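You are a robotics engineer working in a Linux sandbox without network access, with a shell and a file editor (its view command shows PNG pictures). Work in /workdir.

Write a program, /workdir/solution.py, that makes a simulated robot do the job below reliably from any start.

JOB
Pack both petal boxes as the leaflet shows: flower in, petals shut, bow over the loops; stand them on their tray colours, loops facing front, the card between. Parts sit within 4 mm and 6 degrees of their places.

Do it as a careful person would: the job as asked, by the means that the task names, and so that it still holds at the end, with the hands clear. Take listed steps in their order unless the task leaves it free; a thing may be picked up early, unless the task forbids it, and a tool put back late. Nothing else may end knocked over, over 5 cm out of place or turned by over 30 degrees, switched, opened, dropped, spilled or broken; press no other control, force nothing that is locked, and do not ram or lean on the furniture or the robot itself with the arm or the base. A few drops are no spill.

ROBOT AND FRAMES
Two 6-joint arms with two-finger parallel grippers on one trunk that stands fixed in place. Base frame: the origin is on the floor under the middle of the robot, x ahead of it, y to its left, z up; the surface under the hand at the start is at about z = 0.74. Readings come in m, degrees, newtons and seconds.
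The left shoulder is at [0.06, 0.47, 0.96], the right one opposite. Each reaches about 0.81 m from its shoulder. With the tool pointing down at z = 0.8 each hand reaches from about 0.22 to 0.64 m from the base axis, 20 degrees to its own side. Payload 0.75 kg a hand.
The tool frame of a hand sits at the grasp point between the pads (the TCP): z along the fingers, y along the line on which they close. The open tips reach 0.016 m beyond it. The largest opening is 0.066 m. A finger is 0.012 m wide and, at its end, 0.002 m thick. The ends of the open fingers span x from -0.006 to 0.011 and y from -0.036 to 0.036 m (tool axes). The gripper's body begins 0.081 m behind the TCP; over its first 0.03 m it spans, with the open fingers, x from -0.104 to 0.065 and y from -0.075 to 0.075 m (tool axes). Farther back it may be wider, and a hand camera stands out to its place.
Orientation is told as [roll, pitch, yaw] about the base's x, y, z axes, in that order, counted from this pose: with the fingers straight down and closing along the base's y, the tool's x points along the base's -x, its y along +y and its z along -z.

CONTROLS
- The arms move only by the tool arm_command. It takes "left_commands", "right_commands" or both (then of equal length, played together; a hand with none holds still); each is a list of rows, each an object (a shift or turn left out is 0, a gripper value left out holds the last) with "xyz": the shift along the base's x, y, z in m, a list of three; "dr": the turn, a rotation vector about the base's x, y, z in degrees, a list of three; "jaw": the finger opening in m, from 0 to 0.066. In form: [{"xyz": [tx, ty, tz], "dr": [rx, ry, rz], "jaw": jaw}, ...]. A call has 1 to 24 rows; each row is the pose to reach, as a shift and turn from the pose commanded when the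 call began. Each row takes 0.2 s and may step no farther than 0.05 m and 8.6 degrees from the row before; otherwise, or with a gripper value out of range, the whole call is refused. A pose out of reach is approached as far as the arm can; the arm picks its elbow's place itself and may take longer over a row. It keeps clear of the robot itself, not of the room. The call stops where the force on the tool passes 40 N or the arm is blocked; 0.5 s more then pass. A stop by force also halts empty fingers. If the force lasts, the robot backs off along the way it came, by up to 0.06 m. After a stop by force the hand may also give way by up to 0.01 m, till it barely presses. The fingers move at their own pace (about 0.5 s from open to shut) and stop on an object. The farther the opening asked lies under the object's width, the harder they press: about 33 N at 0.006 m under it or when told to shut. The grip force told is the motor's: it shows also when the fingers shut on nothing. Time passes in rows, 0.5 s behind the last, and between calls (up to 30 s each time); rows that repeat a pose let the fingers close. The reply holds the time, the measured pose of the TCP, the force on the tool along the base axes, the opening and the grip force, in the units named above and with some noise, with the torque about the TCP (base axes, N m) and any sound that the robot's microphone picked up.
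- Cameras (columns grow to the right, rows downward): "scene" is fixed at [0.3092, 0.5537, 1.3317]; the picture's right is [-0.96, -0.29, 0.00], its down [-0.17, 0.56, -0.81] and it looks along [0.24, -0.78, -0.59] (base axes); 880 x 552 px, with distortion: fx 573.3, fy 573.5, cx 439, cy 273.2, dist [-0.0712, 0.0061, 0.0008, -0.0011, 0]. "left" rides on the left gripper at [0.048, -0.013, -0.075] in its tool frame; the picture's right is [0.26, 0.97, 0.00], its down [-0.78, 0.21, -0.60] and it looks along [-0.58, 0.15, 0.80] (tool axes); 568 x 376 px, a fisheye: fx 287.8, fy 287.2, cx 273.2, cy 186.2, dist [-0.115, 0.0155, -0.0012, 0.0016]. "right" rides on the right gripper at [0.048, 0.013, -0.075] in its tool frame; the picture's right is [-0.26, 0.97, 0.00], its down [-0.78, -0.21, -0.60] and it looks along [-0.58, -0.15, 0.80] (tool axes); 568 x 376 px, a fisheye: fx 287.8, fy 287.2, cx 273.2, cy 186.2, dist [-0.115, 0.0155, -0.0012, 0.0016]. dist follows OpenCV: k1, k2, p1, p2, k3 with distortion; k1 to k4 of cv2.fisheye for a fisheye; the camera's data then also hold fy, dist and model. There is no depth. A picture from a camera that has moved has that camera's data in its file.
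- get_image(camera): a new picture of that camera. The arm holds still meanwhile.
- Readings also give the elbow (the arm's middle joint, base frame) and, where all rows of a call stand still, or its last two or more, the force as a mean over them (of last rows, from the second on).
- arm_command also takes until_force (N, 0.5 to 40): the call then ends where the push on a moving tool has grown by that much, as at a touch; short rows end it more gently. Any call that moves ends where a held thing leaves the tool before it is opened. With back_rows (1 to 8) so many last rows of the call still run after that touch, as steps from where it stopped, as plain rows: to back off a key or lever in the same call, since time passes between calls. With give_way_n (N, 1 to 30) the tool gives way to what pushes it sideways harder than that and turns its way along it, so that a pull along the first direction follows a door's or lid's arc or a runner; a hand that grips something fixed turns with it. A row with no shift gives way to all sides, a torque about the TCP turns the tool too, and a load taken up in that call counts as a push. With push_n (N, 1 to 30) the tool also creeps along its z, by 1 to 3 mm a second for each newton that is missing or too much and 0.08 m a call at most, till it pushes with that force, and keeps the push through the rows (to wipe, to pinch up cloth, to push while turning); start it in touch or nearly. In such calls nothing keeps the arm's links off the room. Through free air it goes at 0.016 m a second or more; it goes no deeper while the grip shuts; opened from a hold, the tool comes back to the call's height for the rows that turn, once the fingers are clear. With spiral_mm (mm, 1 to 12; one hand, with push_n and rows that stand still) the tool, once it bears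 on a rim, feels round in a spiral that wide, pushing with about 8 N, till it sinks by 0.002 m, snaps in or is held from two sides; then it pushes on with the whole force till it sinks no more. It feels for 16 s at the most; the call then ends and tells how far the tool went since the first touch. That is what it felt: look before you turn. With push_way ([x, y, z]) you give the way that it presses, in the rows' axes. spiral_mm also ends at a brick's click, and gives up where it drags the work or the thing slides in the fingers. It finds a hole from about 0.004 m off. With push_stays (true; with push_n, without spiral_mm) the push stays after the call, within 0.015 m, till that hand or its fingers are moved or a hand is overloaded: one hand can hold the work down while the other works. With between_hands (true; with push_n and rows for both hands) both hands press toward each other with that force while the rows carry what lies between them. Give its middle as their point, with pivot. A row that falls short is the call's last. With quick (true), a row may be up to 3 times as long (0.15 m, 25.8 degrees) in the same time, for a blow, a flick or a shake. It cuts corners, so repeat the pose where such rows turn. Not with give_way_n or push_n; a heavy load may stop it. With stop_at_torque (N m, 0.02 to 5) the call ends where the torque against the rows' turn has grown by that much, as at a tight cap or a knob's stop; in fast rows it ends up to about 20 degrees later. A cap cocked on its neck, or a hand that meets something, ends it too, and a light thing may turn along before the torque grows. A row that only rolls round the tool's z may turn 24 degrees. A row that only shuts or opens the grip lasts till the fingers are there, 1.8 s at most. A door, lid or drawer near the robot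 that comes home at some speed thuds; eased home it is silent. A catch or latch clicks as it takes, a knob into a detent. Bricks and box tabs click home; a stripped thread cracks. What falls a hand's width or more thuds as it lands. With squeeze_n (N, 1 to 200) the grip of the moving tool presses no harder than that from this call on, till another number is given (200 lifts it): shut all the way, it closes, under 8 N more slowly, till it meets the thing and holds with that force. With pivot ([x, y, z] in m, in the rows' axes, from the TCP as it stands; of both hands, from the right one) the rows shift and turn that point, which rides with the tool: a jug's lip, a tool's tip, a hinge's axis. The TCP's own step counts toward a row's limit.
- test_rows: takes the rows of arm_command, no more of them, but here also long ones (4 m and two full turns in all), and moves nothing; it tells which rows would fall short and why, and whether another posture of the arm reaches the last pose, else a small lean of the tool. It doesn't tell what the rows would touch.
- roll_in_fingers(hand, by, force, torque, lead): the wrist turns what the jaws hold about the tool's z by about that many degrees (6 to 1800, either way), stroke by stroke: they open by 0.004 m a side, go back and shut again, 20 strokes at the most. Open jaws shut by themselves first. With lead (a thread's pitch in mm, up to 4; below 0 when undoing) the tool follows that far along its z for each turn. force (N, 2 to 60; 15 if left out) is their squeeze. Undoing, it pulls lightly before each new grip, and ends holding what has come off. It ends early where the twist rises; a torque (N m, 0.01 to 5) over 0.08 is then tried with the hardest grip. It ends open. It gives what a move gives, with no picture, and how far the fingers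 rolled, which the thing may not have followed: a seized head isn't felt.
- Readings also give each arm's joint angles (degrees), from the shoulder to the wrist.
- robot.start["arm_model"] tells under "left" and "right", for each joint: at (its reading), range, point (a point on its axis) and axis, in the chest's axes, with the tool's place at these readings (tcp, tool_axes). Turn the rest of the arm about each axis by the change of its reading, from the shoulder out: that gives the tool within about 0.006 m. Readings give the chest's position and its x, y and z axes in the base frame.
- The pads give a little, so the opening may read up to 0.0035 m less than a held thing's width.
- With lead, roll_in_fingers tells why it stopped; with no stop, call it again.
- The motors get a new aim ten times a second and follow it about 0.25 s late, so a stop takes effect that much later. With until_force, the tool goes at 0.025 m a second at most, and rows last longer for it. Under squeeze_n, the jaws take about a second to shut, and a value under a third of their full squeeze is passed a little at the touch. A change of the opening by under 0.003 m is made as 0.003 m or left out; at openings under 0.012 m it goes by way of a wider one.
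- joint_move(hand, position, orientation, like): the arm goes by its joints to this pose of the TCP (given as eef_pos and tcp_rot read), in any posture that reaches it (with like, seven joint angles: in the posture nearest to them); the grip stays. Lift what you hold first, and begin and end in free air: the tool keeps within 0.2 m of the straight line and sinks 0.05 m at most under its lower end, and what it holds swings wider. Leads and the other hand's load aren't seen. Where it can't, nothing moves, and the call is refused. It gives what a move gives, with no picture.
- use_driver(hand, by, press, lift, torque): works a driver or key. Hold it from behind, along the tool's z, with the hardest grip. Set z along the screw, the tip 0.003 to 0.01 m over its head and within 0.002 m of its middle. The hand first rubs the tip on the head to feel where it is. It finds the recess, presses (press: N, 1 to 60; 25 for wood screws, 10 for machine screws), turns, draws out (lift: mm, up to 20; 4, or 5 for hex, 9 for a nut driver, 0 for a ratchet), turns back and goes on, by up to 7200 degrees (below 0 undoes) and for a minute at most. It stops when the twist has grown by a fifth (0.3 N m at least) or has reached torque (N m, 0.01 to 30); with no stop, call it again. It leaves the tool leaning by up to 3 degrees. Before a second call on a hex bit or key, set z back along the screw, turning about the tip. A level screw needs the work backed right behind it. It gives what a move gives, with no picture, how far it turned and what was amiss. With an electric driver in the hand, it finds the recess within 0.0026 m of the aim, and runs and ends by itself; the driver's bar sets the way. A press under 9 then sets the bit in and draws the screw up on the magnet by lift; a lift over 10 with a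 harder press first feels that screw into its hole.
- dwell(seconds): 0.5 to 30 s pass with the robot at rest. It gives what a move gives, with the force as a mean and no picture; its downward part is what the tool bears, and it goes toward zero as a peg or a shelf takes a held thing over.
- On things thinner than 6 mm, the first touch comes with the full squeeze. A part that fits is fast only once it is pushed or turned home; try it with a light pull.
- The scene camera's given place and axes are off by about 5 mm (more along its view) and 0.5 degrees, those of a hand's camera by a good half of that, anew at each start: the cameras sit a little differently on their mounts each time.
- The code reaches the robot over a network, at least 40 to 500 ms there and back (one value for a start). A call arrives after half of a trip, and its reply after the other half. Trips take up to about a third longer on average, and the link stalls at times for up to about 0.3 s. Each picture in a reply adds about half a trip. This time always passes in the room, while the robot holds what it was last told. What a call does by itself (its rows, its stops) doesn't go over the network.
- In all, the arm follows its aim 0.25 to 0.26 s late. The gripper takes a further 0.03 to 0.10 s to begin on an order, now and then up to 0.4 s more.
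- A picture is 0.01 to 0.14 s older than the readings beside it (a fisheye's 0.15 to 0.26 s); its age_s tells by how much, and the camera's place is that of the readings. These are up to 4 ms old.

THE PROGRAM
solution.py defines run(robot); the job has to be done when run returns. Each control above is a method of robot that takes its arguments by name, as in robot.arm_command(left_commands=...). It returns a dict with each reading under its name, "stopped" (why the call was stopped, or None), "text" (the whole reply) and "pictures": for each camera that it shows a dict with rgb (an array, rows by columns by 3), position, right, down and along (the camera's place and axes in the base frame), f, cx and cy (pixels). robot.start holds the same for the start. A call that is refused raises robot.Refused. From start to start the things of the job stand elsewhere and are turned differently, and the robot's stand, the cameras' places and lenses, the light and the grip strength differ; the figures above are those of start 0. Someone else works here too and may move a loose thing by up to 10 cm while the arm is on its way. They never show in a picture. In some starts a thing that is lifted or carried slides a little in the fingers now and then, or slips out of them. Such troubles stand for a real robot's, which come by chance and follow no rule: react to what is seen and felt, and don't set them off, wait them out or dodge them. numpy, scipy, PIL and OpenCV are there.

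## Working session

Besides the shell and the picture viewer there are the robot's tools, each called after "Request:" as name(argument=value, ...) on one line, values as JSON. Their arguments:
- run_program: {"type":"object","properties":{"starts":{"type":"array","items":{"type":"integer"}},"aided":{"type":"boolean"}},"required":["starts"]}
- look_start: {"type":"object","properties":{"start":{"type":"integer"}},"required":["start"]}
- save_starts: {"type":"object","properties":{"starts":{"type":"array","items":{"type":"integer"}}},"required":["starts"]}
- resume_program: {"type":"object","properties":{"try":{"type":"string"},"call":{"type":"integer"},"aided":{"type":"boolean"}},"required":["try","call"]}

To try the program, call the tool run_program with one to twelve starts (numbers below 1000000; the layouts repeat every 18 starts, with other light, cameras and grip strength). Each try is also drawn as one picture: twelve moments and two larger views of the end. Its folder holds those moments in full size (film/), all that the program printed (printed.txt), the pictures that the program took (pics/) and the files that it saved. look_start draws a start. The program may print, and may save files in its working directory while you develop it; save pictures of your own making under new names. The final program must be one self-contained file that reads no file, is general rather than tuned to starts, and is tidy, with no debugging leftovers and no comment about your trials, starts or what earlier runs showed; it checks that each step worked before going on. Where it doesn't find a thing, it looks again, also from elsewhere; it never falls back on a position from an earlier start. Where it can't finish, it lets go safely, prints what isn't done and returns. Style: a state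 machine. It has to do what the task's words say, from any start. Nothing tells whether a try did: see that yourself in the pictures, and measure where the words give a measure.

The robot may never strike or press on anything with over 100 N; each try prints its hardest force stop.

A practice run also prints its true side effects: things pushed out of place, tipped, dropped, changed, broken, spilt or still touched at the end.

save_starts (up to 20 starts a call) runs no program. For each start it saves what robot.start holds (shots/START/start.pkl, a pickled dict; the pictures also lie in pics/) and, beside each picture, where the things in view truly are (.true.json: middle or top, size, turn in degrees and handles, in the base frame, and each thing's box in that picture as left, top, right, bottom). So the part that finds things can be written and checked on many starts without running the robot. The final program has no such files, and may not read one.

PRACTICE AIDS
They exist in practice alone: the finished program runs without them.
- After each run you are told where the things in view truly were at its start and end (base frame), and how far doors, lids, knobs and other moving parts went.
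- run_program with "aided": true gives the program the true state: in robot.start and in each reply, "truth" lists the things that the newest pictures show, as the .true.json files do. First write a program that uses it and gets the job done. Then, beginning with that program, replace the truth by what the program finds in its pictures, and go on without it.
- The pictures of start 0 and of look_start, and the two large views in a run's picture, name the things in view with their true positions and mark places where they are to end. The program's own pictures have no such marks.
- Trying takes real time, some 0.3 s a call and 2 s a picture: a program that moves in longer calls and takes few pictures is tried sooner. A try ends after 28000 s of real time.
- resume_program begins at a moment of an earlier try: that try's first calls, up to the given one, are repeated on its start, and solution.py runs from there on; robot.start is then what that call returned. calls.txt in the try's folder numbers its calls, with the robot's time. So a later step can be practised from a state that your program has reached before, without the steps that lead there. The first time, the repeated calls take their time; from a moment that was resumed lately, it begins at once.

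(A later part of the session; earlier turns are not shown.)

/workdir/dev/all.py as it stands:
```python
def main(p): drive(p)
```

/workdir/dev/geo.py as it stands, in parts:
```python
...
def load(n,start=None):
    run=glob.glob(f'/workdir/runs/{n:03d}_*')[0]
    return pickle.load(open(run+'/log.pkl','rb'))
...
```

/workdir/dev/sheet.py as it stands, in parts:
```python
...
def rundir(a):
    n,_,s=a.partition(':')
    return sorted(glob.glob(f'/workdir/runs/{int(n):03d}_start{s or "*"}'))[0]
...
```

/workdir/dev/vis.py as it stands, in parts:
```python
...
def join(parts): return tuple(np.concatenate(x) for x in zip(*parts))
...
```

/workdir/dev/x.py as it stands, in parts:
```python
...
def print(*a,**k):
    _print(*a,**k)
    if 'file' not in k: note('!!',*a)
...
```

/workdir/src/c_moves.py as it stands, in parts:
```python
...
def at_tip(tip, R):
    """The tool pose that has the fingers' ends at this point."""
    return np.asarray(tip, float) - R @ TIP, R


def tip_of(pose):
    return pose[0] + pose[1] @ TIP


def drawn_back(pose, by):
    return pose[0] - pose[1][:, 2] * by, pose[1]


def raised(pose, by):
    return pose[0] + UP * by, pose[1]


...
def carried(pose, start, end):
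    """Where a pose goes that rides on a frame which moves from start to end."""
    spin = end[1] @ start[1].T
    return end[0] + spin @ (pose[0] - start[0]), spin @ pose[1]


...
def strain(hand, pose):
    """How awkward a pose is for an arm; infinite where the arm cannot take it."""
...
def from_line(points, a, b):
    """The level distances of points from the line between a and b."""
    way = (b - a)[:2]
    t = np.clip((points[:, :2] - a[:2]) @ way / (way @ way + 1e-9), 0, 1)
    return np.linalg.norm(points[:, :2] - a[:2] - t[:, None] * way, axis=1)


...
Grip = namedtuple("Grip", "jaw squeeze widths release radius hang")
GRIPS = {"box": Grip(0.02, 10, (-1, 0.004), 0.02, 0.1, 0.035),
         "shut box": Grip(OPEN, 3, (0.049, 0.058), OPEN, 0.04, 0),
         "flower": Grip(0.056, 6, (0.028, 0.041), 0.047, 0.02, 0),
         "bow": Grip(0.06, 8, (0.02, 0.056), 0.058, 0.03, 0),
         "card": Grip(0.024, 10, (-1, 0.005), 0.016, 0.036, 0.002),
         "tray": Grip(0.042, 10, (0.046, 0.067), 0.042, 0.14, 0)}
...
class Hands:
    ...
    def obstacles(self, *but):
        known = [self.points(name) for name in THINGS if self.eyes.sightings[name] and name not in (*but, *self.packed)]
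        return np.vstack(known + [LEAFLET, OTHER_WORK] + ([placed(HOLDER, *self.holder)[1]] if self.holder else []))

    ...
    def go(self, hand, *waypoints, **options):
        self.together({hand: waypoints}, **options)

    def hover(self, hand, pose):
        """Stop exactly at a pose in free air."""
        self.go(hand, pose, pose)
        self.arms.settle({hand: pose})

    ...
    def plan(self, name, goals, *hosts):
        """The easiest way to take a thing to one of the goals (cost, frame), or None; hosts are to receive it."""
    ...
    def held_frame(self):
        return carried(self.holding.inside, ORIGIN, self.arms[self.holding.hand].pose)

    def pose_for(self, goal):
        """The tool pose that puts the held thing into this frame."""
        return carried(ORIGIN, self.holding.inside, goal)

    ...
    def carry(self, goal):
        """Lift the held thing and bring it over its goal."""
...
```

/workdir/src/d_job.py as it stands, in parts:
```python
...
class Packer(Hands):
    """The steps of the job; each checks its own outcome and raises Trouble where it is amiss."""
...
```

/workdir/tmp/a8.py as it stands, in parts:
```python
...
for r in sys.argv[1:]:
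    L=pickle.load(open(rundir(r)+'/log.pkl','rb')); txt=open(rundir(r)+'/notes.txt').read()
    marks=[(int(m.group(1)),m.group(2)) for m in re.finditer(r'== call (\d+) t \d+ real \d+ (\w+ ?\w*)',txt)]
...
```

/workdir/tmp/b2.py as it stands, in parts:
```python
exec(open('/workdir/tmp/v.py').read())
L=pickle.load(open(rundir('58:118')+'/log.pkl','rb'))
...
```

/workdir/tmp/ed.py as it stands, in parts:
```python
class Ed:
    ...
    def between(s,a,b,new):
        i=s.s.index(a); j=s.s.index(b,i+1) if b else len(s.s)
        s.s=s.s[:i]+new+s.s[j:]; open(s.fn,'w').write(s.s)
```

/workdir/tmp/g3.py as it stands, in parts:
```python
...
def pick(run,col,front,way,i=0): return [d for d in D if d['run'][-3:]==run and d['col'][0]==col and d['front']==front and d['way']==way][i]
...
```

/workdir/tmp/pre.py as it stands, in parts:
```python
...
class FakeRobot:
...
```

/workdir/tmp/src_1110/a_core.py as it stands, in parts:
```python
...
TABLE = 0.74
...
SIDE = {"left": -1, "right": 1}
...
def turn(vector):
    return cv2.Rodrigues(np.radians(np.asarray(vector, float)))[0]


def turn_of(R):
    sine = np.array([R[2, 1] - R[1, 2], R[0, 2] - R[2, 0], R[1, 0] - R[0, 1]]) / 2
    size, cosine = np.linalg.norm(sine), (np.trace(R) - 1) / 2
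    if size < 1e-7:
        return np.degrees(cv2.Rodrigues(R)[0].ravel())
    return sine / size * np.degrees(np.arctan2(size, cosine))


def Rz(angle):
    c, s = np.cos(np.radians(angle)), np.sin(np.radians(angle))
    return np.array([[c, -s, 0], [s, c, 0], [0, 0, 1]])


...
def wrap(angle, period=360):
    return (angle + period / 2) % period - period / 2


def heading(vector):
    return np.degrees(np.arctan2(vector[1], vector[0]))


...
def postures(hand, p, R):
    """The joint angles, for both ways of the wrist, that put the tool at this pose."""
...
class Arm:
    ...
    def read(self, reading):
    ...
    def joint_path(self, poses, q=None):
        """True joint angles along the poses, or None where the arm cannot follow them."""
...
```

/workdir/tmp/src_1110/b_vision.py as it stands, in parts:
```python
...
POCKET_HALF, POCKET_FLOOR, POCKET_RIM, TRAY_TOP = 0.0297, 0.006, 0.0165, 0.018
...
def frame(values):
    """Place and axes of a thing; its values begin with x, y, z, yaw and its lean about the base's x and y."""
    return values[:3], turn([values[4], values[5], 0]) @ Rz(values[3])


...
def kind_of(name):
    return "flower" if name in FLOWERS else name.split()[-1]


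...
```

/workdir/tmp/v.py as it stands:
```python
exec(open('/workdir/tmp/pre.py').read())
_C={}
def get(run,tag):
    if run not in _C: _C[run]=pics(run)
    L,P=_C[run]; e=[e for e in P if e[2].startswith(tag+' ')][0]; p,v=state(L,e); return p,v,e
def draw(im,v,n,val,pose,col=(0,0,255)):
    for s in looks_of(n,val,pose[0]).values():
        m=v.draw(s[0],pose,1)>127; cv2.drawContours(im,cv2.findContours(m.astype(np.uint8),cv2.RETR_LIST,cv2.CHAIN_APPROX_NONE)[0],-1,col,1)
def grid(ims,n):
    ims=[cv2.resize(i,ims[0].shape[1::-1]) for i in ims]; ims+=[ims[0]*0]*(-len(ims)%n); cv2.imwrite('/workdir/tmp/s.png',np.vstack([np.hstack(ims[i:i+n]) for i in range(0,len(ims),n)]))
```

```bash
cd /workdir; grep -h -H "^!!" runs/04[3-9]_*/notes.txt runs/05*_*/notes.txt | sed 's/runs\///; s/\/notes.txt//' | grep -v "Not done\|Both boxes" | cut -c1-170 | uniq -c; ls -d runs/04[3-9]_* runs/05*_* | tr '\n' ' '; cat tmp/pre.py | head -50; cat tmp/lay.py | head -30
```

```text
      1 043_start108:!! BOW: the bow does not sit on the pink box
      1 043_start108:!! BOW: a move was stopped: stopped in row 9 (right hand): the held thing left the tool; the commanded pose is now the measured one
      1 043_start108:!! BOW: the first bow is not where it was
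      2 043_start108:!! SURVEY: not found: first bow
      5 043_start109:!! CARD: the card is not where it was
      5 043_start110:!! SHUT: the petals do not stay shut
      2 043_start111:!! CHECK: the card had leant over
      5 049_start112:!! FLOWER: the rose is not where it was
      1 049_start113:!! FLOWER: the peony does not show in its box
      1 049_start113:!! FLOWER: the peony does not show in the fingers
      1 049_start113:!! BOW: the bow does not sit on the green box
      2 049_start113:!! SHUT: the petals do not stay shut
      1 049_start114:!! FETCH_TRAY: the tray is not where it was slid
      2 049_start114:!! CARD: the card does not go into its slot
      2 049_start114:!! SURVEY: not found: card
      2 049_start115:!! CARD: the card does not go into its slot
      3 049_start115:!! SURVEY: not found: card
      1 049_start116:!! FLOWER: the rose is not where it was
      1 049_start116:!! BOW: the grip on the second bow is 0 mm wide
      1 049_start116:!! BOW: the second bow is not where it was
      1 049_start116:!! CARD: the card does not go into its slot
      1 049_start116:!! SURVEY: not found: card
      1 049_start122:!! FLOWER: the rose does not show in its box
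      2 049_start122:!! FLOWER: the peony does not show in the fingers
      1 049_start122:!! CLEAR: cannot clear away: peony
      1 049_start122:!! BOW: the bow does not sit on the green box
      2 050_start117:!! TIGHTEN: the petals do not stay shut
      1 050_start118:!! BOW: a move was stopped: stopped in row 8 (left hand): the held thing left the tool; the commanded pose is now the measured one
      1 050_start118:!! RECOVER: the first bow has slipped out of the fingers
      2 050_start118:!! STAND: the pink box does not show on the tray
      1 050_start118:!! RESHUT: the pink box does not show on the tray
      1 050_start119:!! TIGHTEN: the petals do not stay shut
      1 050_start120:!! FLOWER: a move was stopped: stopped in row 4 (right hand): the held thing left the tool; the commanded pose is now the measured one
      1 050_start120:!! BOW: the first bow is not where it was
      1 050_start120:!! RESHUT: the pink box does not show on the tray
      1 050_start120:!! RESHUT: the petals do not stay shut
      1 050_start120:!! RESHUT: the pink box does not show on the tray
      1 050_start123:!! TIGHTEN: the petals do not stay shut
      1 052_start112:!! FLOWER: a move was stopped: stopped in row 6 (right hand): the held thing left the tool; the commanded pose is now the measured one
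      1 052_start114:!! FLOWER: the grip on the rose is 0 mm wide
      1 052_start120:!! FETCH_TRAY: the tray is not where it was slid
      1 058_start116:!! CLEAR: the grip on the green box is 4 mm wide
      1 058_start118:!! CARD: the card cannot be carried to its goal
      1 058_start118:!! CARD: the card is not where it was
      3 058_start118:!! CARD: no grip takes the card where it is to go
runs/043_start108 runs/043_start109 runs/043_start110 runs/043_start111 runs/044_start111 runs/045_start111 runs/046_start111 runs/047_start111 runs/048_start111 runs/049_start112 runs/049_start113 runs/049_start114 runs/049_start115 runs/049_start116 runs/049_start122 runs/050_start117 runs/050_start118 runs/050_start119 runs/050_start120 runs/050_start121 runs/050_start123 runs/051_start117 runs/052_start112 runs/052_start113 runs/052_start114 runs/052_start115 runs/052_start118 runs/052_start120 runs/053_start114 runs/054_start114 runs/055_start114 runs/056_start114 runs/057_start114 runs/058_start115 runs/058_start116 runs/058_start118 runs/058_start122 runs/058_start124 runs/058_start125 import sys,pickle,time,glob; sys.path.insert(0,'/workdir/dev')
for _f in sorted(glob.glob('/workdir/src/*.py')): exec(compile(open(_f).read(),_f,'exec'))
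np.set_printoptions(precision=2,suppress=True,linewidth=200)
from sheet import sheet,rundir
TN={'green box':'green favour box','pink box':'pink favour box','tray':'wooden favour tray','rose':'yellow wax rose','peony':'purple wax peony','card':'greeting card'}
def tru(T,n,near):
    ts=[t for k,t in T.items() if k==TN.get(n) or n.endswith('bow') and k.startswith('bow')]
    return min(ts,key=lambda t:np.linalg.norm(near[:2]-t['centre'][:2])) if ts else None
def terr(T,n,v):
    t=tru(T,n,v)
    if t is None: return '?'
    e=(v[:2]-t['centre'][:2])*1e3
    return '%.0f,%.0f'%tuple(e)+('' if n in FLOWERS else '/%.0f'%wrap(v[3]-t['yaw'],180))
class FakeRobot:
    def __init__(s,start): s.start=start
def crop(v,n,val,pose,size=240,pad=1.35):
    shapes=looks_of(n,val,pose[0]); uv=np.vstack([v.lens.project(s[1],pose) for s in shapes.values()]); c=(uv.min(0)+uv.max(0))/2; r=max(np.ptp(uv,axis=0).max()/2*pad,8); k=size/2/r
    M=np.array([[k,0,size/2-k*c[0]],[0,k,size/2-k*c[1]]]); im=cv2.warpAffine(np.ascontiguousarray(v.rgb[...,::-1]).astype(np.uint8),M,(size,size),flags=cv2.INTER_CUBIC)
    for s in shapes.values():
        m=cv2.warpAffine(v.draw(s[0],pose,4),np.array([[k/4,0,M[0,2]-k*.375],[0,k/4,M[1,2]-k*.375]]),(size,size))>127
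        cv2.drawContours(im,cv2.findContours(m.astype(np.uint8),cv2.RETR_LIST,cv2.CHAIN_APPROX_NONE)[0],-1,(0,0,255),1)
    return im
def pics(run):
    L=pickle.load(open(rundir(run)+'/log.pkl','rb')); out=[]
    for e in L:
        if e[0]=='pic':
            if e[3]['rgb'].ndim<3: e[3]['rgb']=cv2.imdecode(e[3]['rgb'],1)
            out.append(e)
    return L,out
_LENS={}
def state(L,e):
    """a Packer as it was when picture e was taken, and the view"""
    st=dict(L[0][1]); p=Packer(FakeRobot(st)); p.arms.take(e[4]); at,x,P,si,lo,ho=e[6]
    p.world.at,p.world.x,p.world.P,p.eyes.sightings,p.eyes.loose,p.holding=dict(at),x.copy(),P.copy(),dict(si),set(lo),ho
    p.eyes.uncalibrated=set(); p.eyes.lenses=_LENS.setdefault(id(L),{})
    for h in SIDE: p.arms[h].offset=p.world.offset(h)
    return p,p.eyes.view(e[1],e[3])
PAL=np.array([(90,140,190),(150,230,150),(200,170,250),(40,110,20),(110,30,200),(160,30,110),(0,220,230),(0,200,0),(220,220,220),(0,120,160)],np.uint8)
def classes(v): k=PAL[v.kind]; k[v.dark]=0; return k
def bgr(v): return np.ascontiguousarray(v.rgb[...,::-1]).astype(np.uint8)
import json,glob,pickle
exec(open('old/a_core.py').read()+open('old/b_vision.py').read())
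import sys; sys.path[:0]=['dev']; from sheet import sheet
LAY={}
ims=[]
for s in range(18):
    T={}; bows=[]
    for f in glob.glob(f'shots/{s}/pics/*.true.json'):
        d=json.load(open(f))
        for t in (d if isinstance(d,list) else d.get('things',d)):
            if t['name']=='ribbon bow':
                if all(np.linalg.norm(np.subtract(b['centre'],t['centre']))>.01 for b in bows): bows.append(t)
            else: T[t['name']]=t
    for i,b in enumerate(bows): T['bow%d'%i]=b
    LAY[s]=T
    im=np.full((230,380,3),235,np.uint8); f=lambda P:np.int32(np.stack([190-P[...,1]*360,270-P[...,0]*360],-1)*8)
    def dr(q,c):
        for x in f(q): cv2.fillConvexPoly(im,x,c,16,3)
    cv2.line(im,(0,int(270-.2*360)),(380,int(270-.2*360)),(0,0,0),1); cv2.circle(im,(190,int(270-.36*360)),2,(0,0,255),-1)
    for n,t in T.items():
        c=np.array(t['centre'])
        if 'favour box' in n: dr(box_shape(np.r_[c[:2],t['yaw'],c[2],[72]*4])[0],(140,200,140) if 'green' in n else (200,160,240))
        elif 'bow' in n: dr(bow_shape(np.r_[c[:2],t['yaw'],c[2]])[0],(0,120,0))
        elif 'wax' in n: cv2.circle(im,tuple(f(c)//8),7,(0,200,220) if 'rose' in n else (160,0,100),-1)
        elif 'tray' in n:
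            dr((rectangle(.1325,.041,0,1)[None,:4])@Rz(t['yaw']).T+c,(120,170,210))
            for k,col in((-1,(0,120,0)),(1,(120,0,200))): dr((rectangle(.03,.03,0,1)[None,:4]+[k*.09,0,0])@Rz(t['yaw']).T+c,col)
        elif 'card' in n: dr((rectangle(.05,.022,0,1)[None,:4])@Rz(t['yaw']).T+c,(120,170,210)); dr((rectangle(.035,.002,0,1)[None,:4])@Rz(t['yaw']).T+c,(0,0,0))
    cv2.putText(im,str(s),(4,18),0,.6,(0,0,0),2); cv2.rectangle(im,(0,0),(379,229),(0,0,0),1); ims.append(im)
sheet(ims,4); pickle.dump(LAY,open('tmp/lay.pkl','wb'))
```

```bash
cd /workdir; python3 - <<'EOF'
exec(open('/workdir/tmp/ed.py').read())
e=Ed('c_moves.py')
e.between('    def route(self','    def plan(self, name','''    def carrying_height(self, name, points, a, b):
        """How high the fingers' ends have to be to take a thing over the points that lie between a and b."""
        kind = kind_of(name)
        points = points[points[:, 0] < 0.63]
        away = from_line(points, a, b) - 0.05 * (kind == "box")
        under = max(points[away < GRIPS[kind].radius + 0.012, 2], default=TABLE)
        beside = max(points[away < 0.12, 2], default=TABLE)
        return max(under + {"box": 0.04, "card": 0.036}.get(kind, 0.007) + GRIPS[kind].hang + 0.014, beside - 0.045)

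    def route(self, hand, name, start, end):
        """Waypoints that carry a thing from one tool pose to above another, or None.

        The way is level; where the arm is too stretched for that, it first rises only as far as it must.
        """
        points, lift, a, b = self.obstacles(name), GRIPS[kind_of(name)].hang + 0.02, tip_of(start), tip_of(end)
        level = max(self.carrying_height(name, points, a, b), a[2] + lift, b[2] + lift + 0.005)
        first = max(self.carrying_height(name, points, a, a + (b - a) * 0.3), a[2] + lift)
        spin = heading((end[1] @ start[1].T)[:, 0])
        rest = turn_of(end[1] @ (Rz(spin) @ start[1]).T)
        for low in (level, first):
            for way in (spin, spin - 360 * np.sign(spin)):
                count = int(max(np.linalg.norm((b - a)[:2]) / 0.026, abs(way) / 6.5)) + 1
                poses = [at_tip(np.r_[(a + (b - a) * t)[:2], np.interp(t, [0, 0.2], [low, level])], turn(rest * t) @ Rz(way * t) @ start[1])
                         for t in np.linspace(0, 1, count + 1)]
                if all(strain(hand, pose) < np.inf for pose in poses) and self.arms[hand].joint_path(poses, postures(hand, *poses[0])[0]):
                    return poses
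        return None

''')
EOF
cat > tmp/c2.py <<'EOF'
exec(open('/workdir/tmp/v.py').read())
LAY=pickle.load(open('/workdir/tmp/lay.pkl','rb'))
L=pickle.load(open(rundir('58:118')+'/log.pkl','rb')); st=dict(L[0][1])
rng=np.random.default_rng(0)
for s,T in LAY.items():
    c=T['greeting card']; out=[]
    for dx in (0,0.01,0.02,0.03):
        p=Packer(FakeRobot(st)); 
        def put(n,xyz,yaw,more=[]): p.world.put(n,np.r_[xyz,yaw,0,0,more],np.full(6+len(more),1e-3)); p.eyes.sightings[n]=2
        put('tray',[.333,0,TABLE],-90); put('green box',[.333,.09,TABLE+.006],4,[0,5,0,5]); put('pink box',[.333,-.09,TABLE+.006],-4,[0,5,0,5])
        put('card',[c['centre'][0]+dx,c['centre'][1],TABLE+.008],c['yaw'],[0.012]); p.holder=np.r_[p.world['card'][:2],TABLE],Rz(c['yaw'])
        yaw=c['yaw']; goal=np.array([.333,0,TABLE+POCKET_FLOOR]),Rz(yaw+wrap(-90-yaw,180))
        t=p.plan('card',[(0,goal)])
        if t is None: out.append('NONE'); continue
        r=p.route(t.hand,'card',t.pick,carried(t.pick,frame(p.world['card']),goal))
        el=min(postures(t.hand,*q)[0][2] for q in r); back=postures(t.hand,*drawn_back(t.pick,0.07))
        out.append('%s c%.1f z%s elbow pick %.0f route %.0f back %.0f lift %.0f'%(t.hand[0],t.cost,np.round(t.pick[1][:2,2],2),postures(t.hand,*t.pick)[0][2],el,back[0][2],(r[0][0][2]-t.pick[0][2])*1e3) if dx in(0,0.03) else 'c%.1f'%t.cost)
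    print(s,c['centre'][:2],c['yaw'],' | '.join(out))
EOF
python3 tmp/c2.py
```

```text
0 [0.631, -0.399] -58.0 r c3.2 z[0.06 0.04] elbow pick 55 route 47 back 53 lift 98 | c3.9 | c4.7 | r c5.7 z[0.06 0.04] elbow pick 36 route 34 back 32 lift 30
1 [0.415, -0.261] -78.0 r c0.4 z[-0.04  0.17] elbow pick 108 route 68 back 105 lift 100 | c0.4 | c0.4 | r c0.4 z[-0.04  0.17] elbow pick 100 route 68 back 98 lift 100
2 [0.477, -0.262] -110.0 r c0.3 z[0.06 0.16] elbow pick 97 route 68 back 96 lift 100 | c0.3 | c0.3 | r c0.3 z[0.06 0.16] elbow pick 89 route 68 back 88 lift 99
3 [0.512, -0.321] -96.0 r c0.3 z[0.02 0.17] elbow pick 91 route 68 back 89 lift 100 | c0.3 | c0.3 | r c0.3 z[0.02 0.17] elbow pick 82 route 68 back 80 lift 100
4 [0.541, -0.324] -104.0 r c0.3 z[0.04 0.17] elbow pick 84 route 68 back 82 lift 100 | c0.3 | c0.3 | r c0.3 z[0.04 0.17] elbow pick 74 route 68 back 73 lift 97
5 [0.479, -0.275] -95.0 r c0.3 z[0.02 0.17] elbow pick 96 route 68 back 94 lift 100 | c0.3 | c0.3 | r c0.3 z[0.02 0.17] elbow pick 88 route 68 back 86 lift 100
6 [0.622, -0.273] -97.0 r c3.2 z[0.09 0.16] elbow pick 51 route 46 back 51 lift 67 | c3.9 | c4.6 | r c5.4 z[0.12 0.49] elbow pick 49 route 46 back 53 lift 62
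7 [0.491, -0.292] -113.0 r c0.3 z[0.07 0.16] elbow pick 97 route 68 back 96 lift 100 | c0.3 | c0.3 | r c0.3 z[0.07 0.16] elbow pick 88 route 68 back 88 lift 100
8 [0.52, -0.277] -76.0 r c0.4 z[-0.04  0.17] elbow pick 81 route 68 back 78 lift 99 | c0.4 | c0.4 | r c0.4 z[-0.04  0.17] elbow pick 71 route 65 back 68 lift 94
9 [0.519, -0.218] -95.0 r c0.3 z[0.02 0.17] elbow pick 77 route 70 back 76 lift 71 | c0.3 | c0.3 | r c0.5 z[0.02 0.17] elbow pick 67 route 64 back 66 lift 69
10 [0.652, -0.321] -62.0 r c6.1 z[0.06 0.03] elbow pick 31 route 28 back 27 lift 30 | c7.9 | c9.9 | NONE
11 [0.518, -0.306] -90.0 r c0.3 z[-0.    0.17] elbow pick 87 route 68 back 85 lift 100 | c0.3 | c0.3 | r c0.3 z[-0.    0.17] elbow pick 78 route 68 back 75 lift 97
12 [0.461, -0.27] -85.0 r c0.3 z[-0.02  0.17] elbow pick 99 route 68 back 96 lift 100 | c0.3 | c0.3 | r c0.3 z[-0.02  0.17] elbow pick 91 route 68 back 88 lift 100
13 [0.433, -0.258] -92.0 r c0.3 z[0.01 0.17] elbow pick 105 route 68 back 103 lift 100 | c0.3 | c0.3 | r c0.3 z[0.01 0.17] elbow pick 98 route 68 back 96 lift 100
14 [0.521, -0.344] -87.0 r c0.3 z[-0.01  0.17] elbow pick 89 route 68 back 86 lift 100 | c0.3 | c0.3 | r c0.3 z[-0.01  0.17] elbow pick 79 route 68 back 76 lift 100
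15 [0.584, -0.302] -111.0 r c0.5 z[0.06 0.16] elbow pick 69 route 65 back 68 lift 73 | c0.7 | c1.1 | r c1.6 z[0.06 0.16] elbow pick 56 route 51 back 55 lift 69
16 [0.661, -0.297] -116.0 r c3.5 z[0.22 0.45] elbow pick 56 route 54 back 63 lift 62 | c4.2 | c5.0 | r c5.9 z[0.27 0.42] elbow pick 46 route 43 back 56 lift 60
17 [0.49, -0.323] -98.0 r c0.3 z[0.02 0.17] elbow pick 98 route 68 back 96 lift 100 | c0.3 | c0.3 | r c0.3 z[0.02 0.17] elbow pick 89 route 68 back 87 lift 100
```

```bash
cd /workdir; python3 - <<'EOF'
exec(open('/workdir/tmp/ed.py').read())
e=Ed('c_moves.py')
e("for tilt in (0, 4, -4, 8, -8):","for tilt in (0, 4, -4, 8, -8, 12, -12):")
e=Ed('d_job.py')
e('''        if held and name != "tray":
            self.carry(self.taken_from)
            self.go(hand, self.pose_for(self.taken_from), step=0.005, free=False)
''','''        if held and name != "tray" and np.linalg.norm(self.held_frame()[0] - self.taken_from[0]) > 0.005:
            self.carry(self.taken_from)
            self.hover(hand, raised(self.pose_for(self.taken_from), 0.016))
            self.go(hand, self.pose_for(self.taken_from), step=0.005, free=False)
''')
EOF
grep -B8 -A12 "4 mm wide" runs/058_start116/notes.txt | cut -c1-200
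cat > tmp/b3.py <<'EOF'
exec(open('/workdir/tmp/v.py').read())
import collections
for d in sorted(glob.glob('/workdir/runs/05[28]_start*')):
    L=pickle.load(open(d+'/log.pkl','rb')); out=[]
    for e in L:
        if e[0]=='move' and e[2]=='arm_command':
            for h in SIDE:
                c=e[3].get(h+'_commands')
                if c and len(c)==1 and 'xyz' not in c[0] and c[0]['jaw']==0 and e[3].get('squeeze_n') in(10,8,6): out.append('%d:%d:%.1f'%(e[4],e[3]['squeeze_n'],e[1][h+'_gripper_width']*1e3))
    print(d[-12:],' '.join(out))
EOF
python3 tmp/b3.py
```

```text
== call 2 t 5 real 5 WAKE  -> SURVEY
== call 28 t 55 real 72 SURVEY  -> CLEAR
  c32 l rose: fit 100 sight 100 sur 0 [254.5 259.8 739.9  -0.   -0.    0. ] true [252 259 755] yaw 107.0 tilt 0.0 
  c43 l rose: fit 100 sight 100 sur 0 [400.4 400.3 740.    0.1  -0.   -0. ] true [398 401 755] yaw 106.0 tilt 0.0 
  c47 r green box: fit 100 sight 68 sur 0 [ 347.5 -222.6  740.   -24.     0.1   -0.    71.9   71.1   71.9   72.3] true [ 348 -223  740] yaw -24.0 tilt 0.0 [72.1, 72.2, 72.1, 72.2]
  c58 r green box: fit 99 sight 70 sur 2 [275.7  75.9 740.   45.2  -0.   -0.   73.2  74.2  71.9  68.8] true [275  74 740] yaw 45.0 tilt 0.0 [72.0, 79.3, 72.2, 68.1]
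  c62 l green box: fit 100 sight 100 sur 2 [276.7  75.4 740.   45.   -0.   -0.   72.8  76.6  72.6  68.7] true [275  74 740] yaw 45.0 tilt 0.0 [72.0, 79.3, 72.2, 68.1]
!! CLEAR: the grip on the green box is 4 mm wide
== call 66 t 126 real 164 CLEAR  -> RECOVER
== call 71 t 137 real 175 RECOVER  -> SURVEY
== call 72 t 137 real 178 SURVEY  -> CLEAR
  c75 l green box: fit 100 sight 100 sur 1 [276.7  74.2 740.   45.   -0.   -0.   72.3  78.4  72.7  67.6] true [275  74 740] yaw 45.0 tilt 0.0 [72.0, 79.3, 72.2, 67.0]
  c86 l green box: fit 100 sight 100 sur 2 [298.2 301.4 740.    0.4  -0.    0.   72.3  75.   72.1  69.5] true [296 301 740] yaw 1.0 tilt 0.0 [71.6, 77.2, 71.8, 68.9]
  c90 r first bow: fit 96 sight 100 sur 0 [367.4 -46.2 740.  -69.2   0.    0. ] true [367 -46 746] yaw -70.0 tilt 0.0 
  c101 r first bow: fit 93 sight 96 sur 0 [ 276.7 -274.7  740.   -69.9    0.     0. ] true [ 277 -276  746] yaw -71.0 tilt 0.0 
  c105 l second bow: fit 94 sight 100 sur 0 [403.5 105.7 740.   83.4  -0.    0. ] true [402 106 746] yaw -96.0 tilt 0.0 
  c116 l second bow: fit 92 sight 100 sur 0 [427.2 224.8 740.   83.4  -0.    0. ] true [425 226 746] yaw -96.0 tilt 0.0 
  c120 r peony: fit 100 sight 100 sur 0 [ 433.7 -156.8  739.7    0.     0.     0. ] true [ 434 -157  750] yaw 55.0 tilt 0.0 
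  c131 r peony: fit 96 sight 100 sur 0 [ 349.  -250.7  740.    -0.3    0.     0. ] true [ 349 -251  750] yaw 57.0 tilt 0.0 
== call 131 t 237 real 301 CLEAR  -> FETCH_TRAY
052_start112 35:10:0.7 50:10:0.7 64:8:40.3 79:6:34.6 94:6:36.0 122:10:1.4 140:6:34.2 180:10:0.7 200:6:36.4 220:6:34.9 240:6:36.0 287:6:54.4 287:6:52.9 305:8:40.0 328:8:40.3 367:6:53.6 367:6:53.6 400:10:0.7 457:6:53.6 457:6:54.0
052_start113 35:10:1.7 50:10:1.7 78:10:1.7 97:6:35.9 117:6:35.9 157:10:2.1 177:10:1.5 196:6:35.9 237:6:54.2 237:6:54.2 254:8:40.3 278:8:40.3 316:6:53.8 316:6:53.8 348:10:0.2 404:6:53.8 404:6:53.8
052_start114 35:10:0.5 50:10:2.6 65:8:40.3 79:6:36.1 108:10:0.8 128:6:0.0 142:6:35.9 159:6:36.1 200:10:1.8 217:6:37.4 277:6:54.3 277:6:54.3 294:8:40.6 317:8:40.3 356:6:53.3 356:6:53.8 392:10:0.3 466:6:53.8 466:6:54.1
052_start115 35:10:1.8 50:10:1.8 64:8:40.3 92:10:2.2 112:6:35.4 150:10:1.8 170:6:37.4 216:6:53.6 216:6:54.4 233:8:40.3 253:8:40.2 290:6:53.8 290:6:54.1 323:10:0.3 399:6:54.4 399:6:54.6 410:6:54.2 410:6:54.1 421:6:53.9 421:6:54.1 432:6:53.9 432:6:53.9 443:6:53.8 443:6:53.8
052_start118 35:10:0.4 50:10:0.8 78:10:2.7 98:6:35.3 140:10:0.0 160:6:36.9 205:6:54.3 205:6:52.8 223:8:52.8 237:8:40.3 260:8:40.3 298:6:54.0 298:6:54.0 332:10:0.4 387:6:53.6 387:6:54.0 398:6:53.6 398:6:54.0 409:6:53.6 409:6:53.6 420:6:53.6 420:6:54.0 431:6:53.2 431:6:54.0
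052_start120 35:10:0.8 50:10:0.6 65:6:35.3 116:10:2.5 133:6:35.3 152:6:36.3 189:10:1.1 208:6:36.5 251:6:54.2 251:6:53.5 269:8:40.2 292:8:40.0 331:6:53.8 331:6:53.2 366:10:0.1 446:6:54.0 446:6:53.9 462:6:53.8 462:6:53.6
058_start115 35:10:1.6 50:10:1.8 64:8:40.3 92:10:2.9 110:6:36.0 143:10:1.4 166:6:36.8 226:8:40.3 249:8:40.3 316:10:0.3
058_start116 35:6:36.1 50:10:0.8 65:10:4.2 78:10:1.7 93:8:40.3 108:8:40.3 123:6:36.4 151:10:1.7 171:6:34.4 190:6:36.7 221:10:1.7 240:6:36.7 311:8:40.3 333:8:40.3 402:10:1.1
058_start118 35:10:0.4 50:10:0.8 78:10:1.5 98:6:36.1 130:10:0.4 148:6:36.9 219:8:52.8 233:8:40.3 256:8:40.3 344:10:0.4
058_start122 35:10:0.7 51:10:1.7 66:6:36.0 94:10:1.7 114:6:35.6 132:6:35.6 149:6:34.3 180:10:1.7 199:6:38.0 270:8:40.3 290:8:40.3 361:10:0.3
058_start124 35:10:1.6 50:10:0.4 64:8:40.2 78:8:40.2 106:10:1.8 126:6:34.4 156:10:1.2 173:6:36.2 192:6:35.6 267:8:40.4 289:8:40.2 359:10:0.2
058_start125 34:10:0.0 49:8:40.5 64:8:40.1 92:10:2.5 109:6:34.8 138:10:1.3 156:6:37.5 212:8:40.1 234:8:40.4 308:10:0.9
```

```bash
cd /workdir; python3 - <<'EOF'
exec(open('/workdir/tmp/ed.py').read())
e=Ed('c_moves.py')
e('"box": Grip(0.02, 10, (-1, 0.004),','"box": Grip(0.02, 10, (-1, 0.006),')
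EOF
./mk.sh dev/all.py
```

```text
(no output)
```

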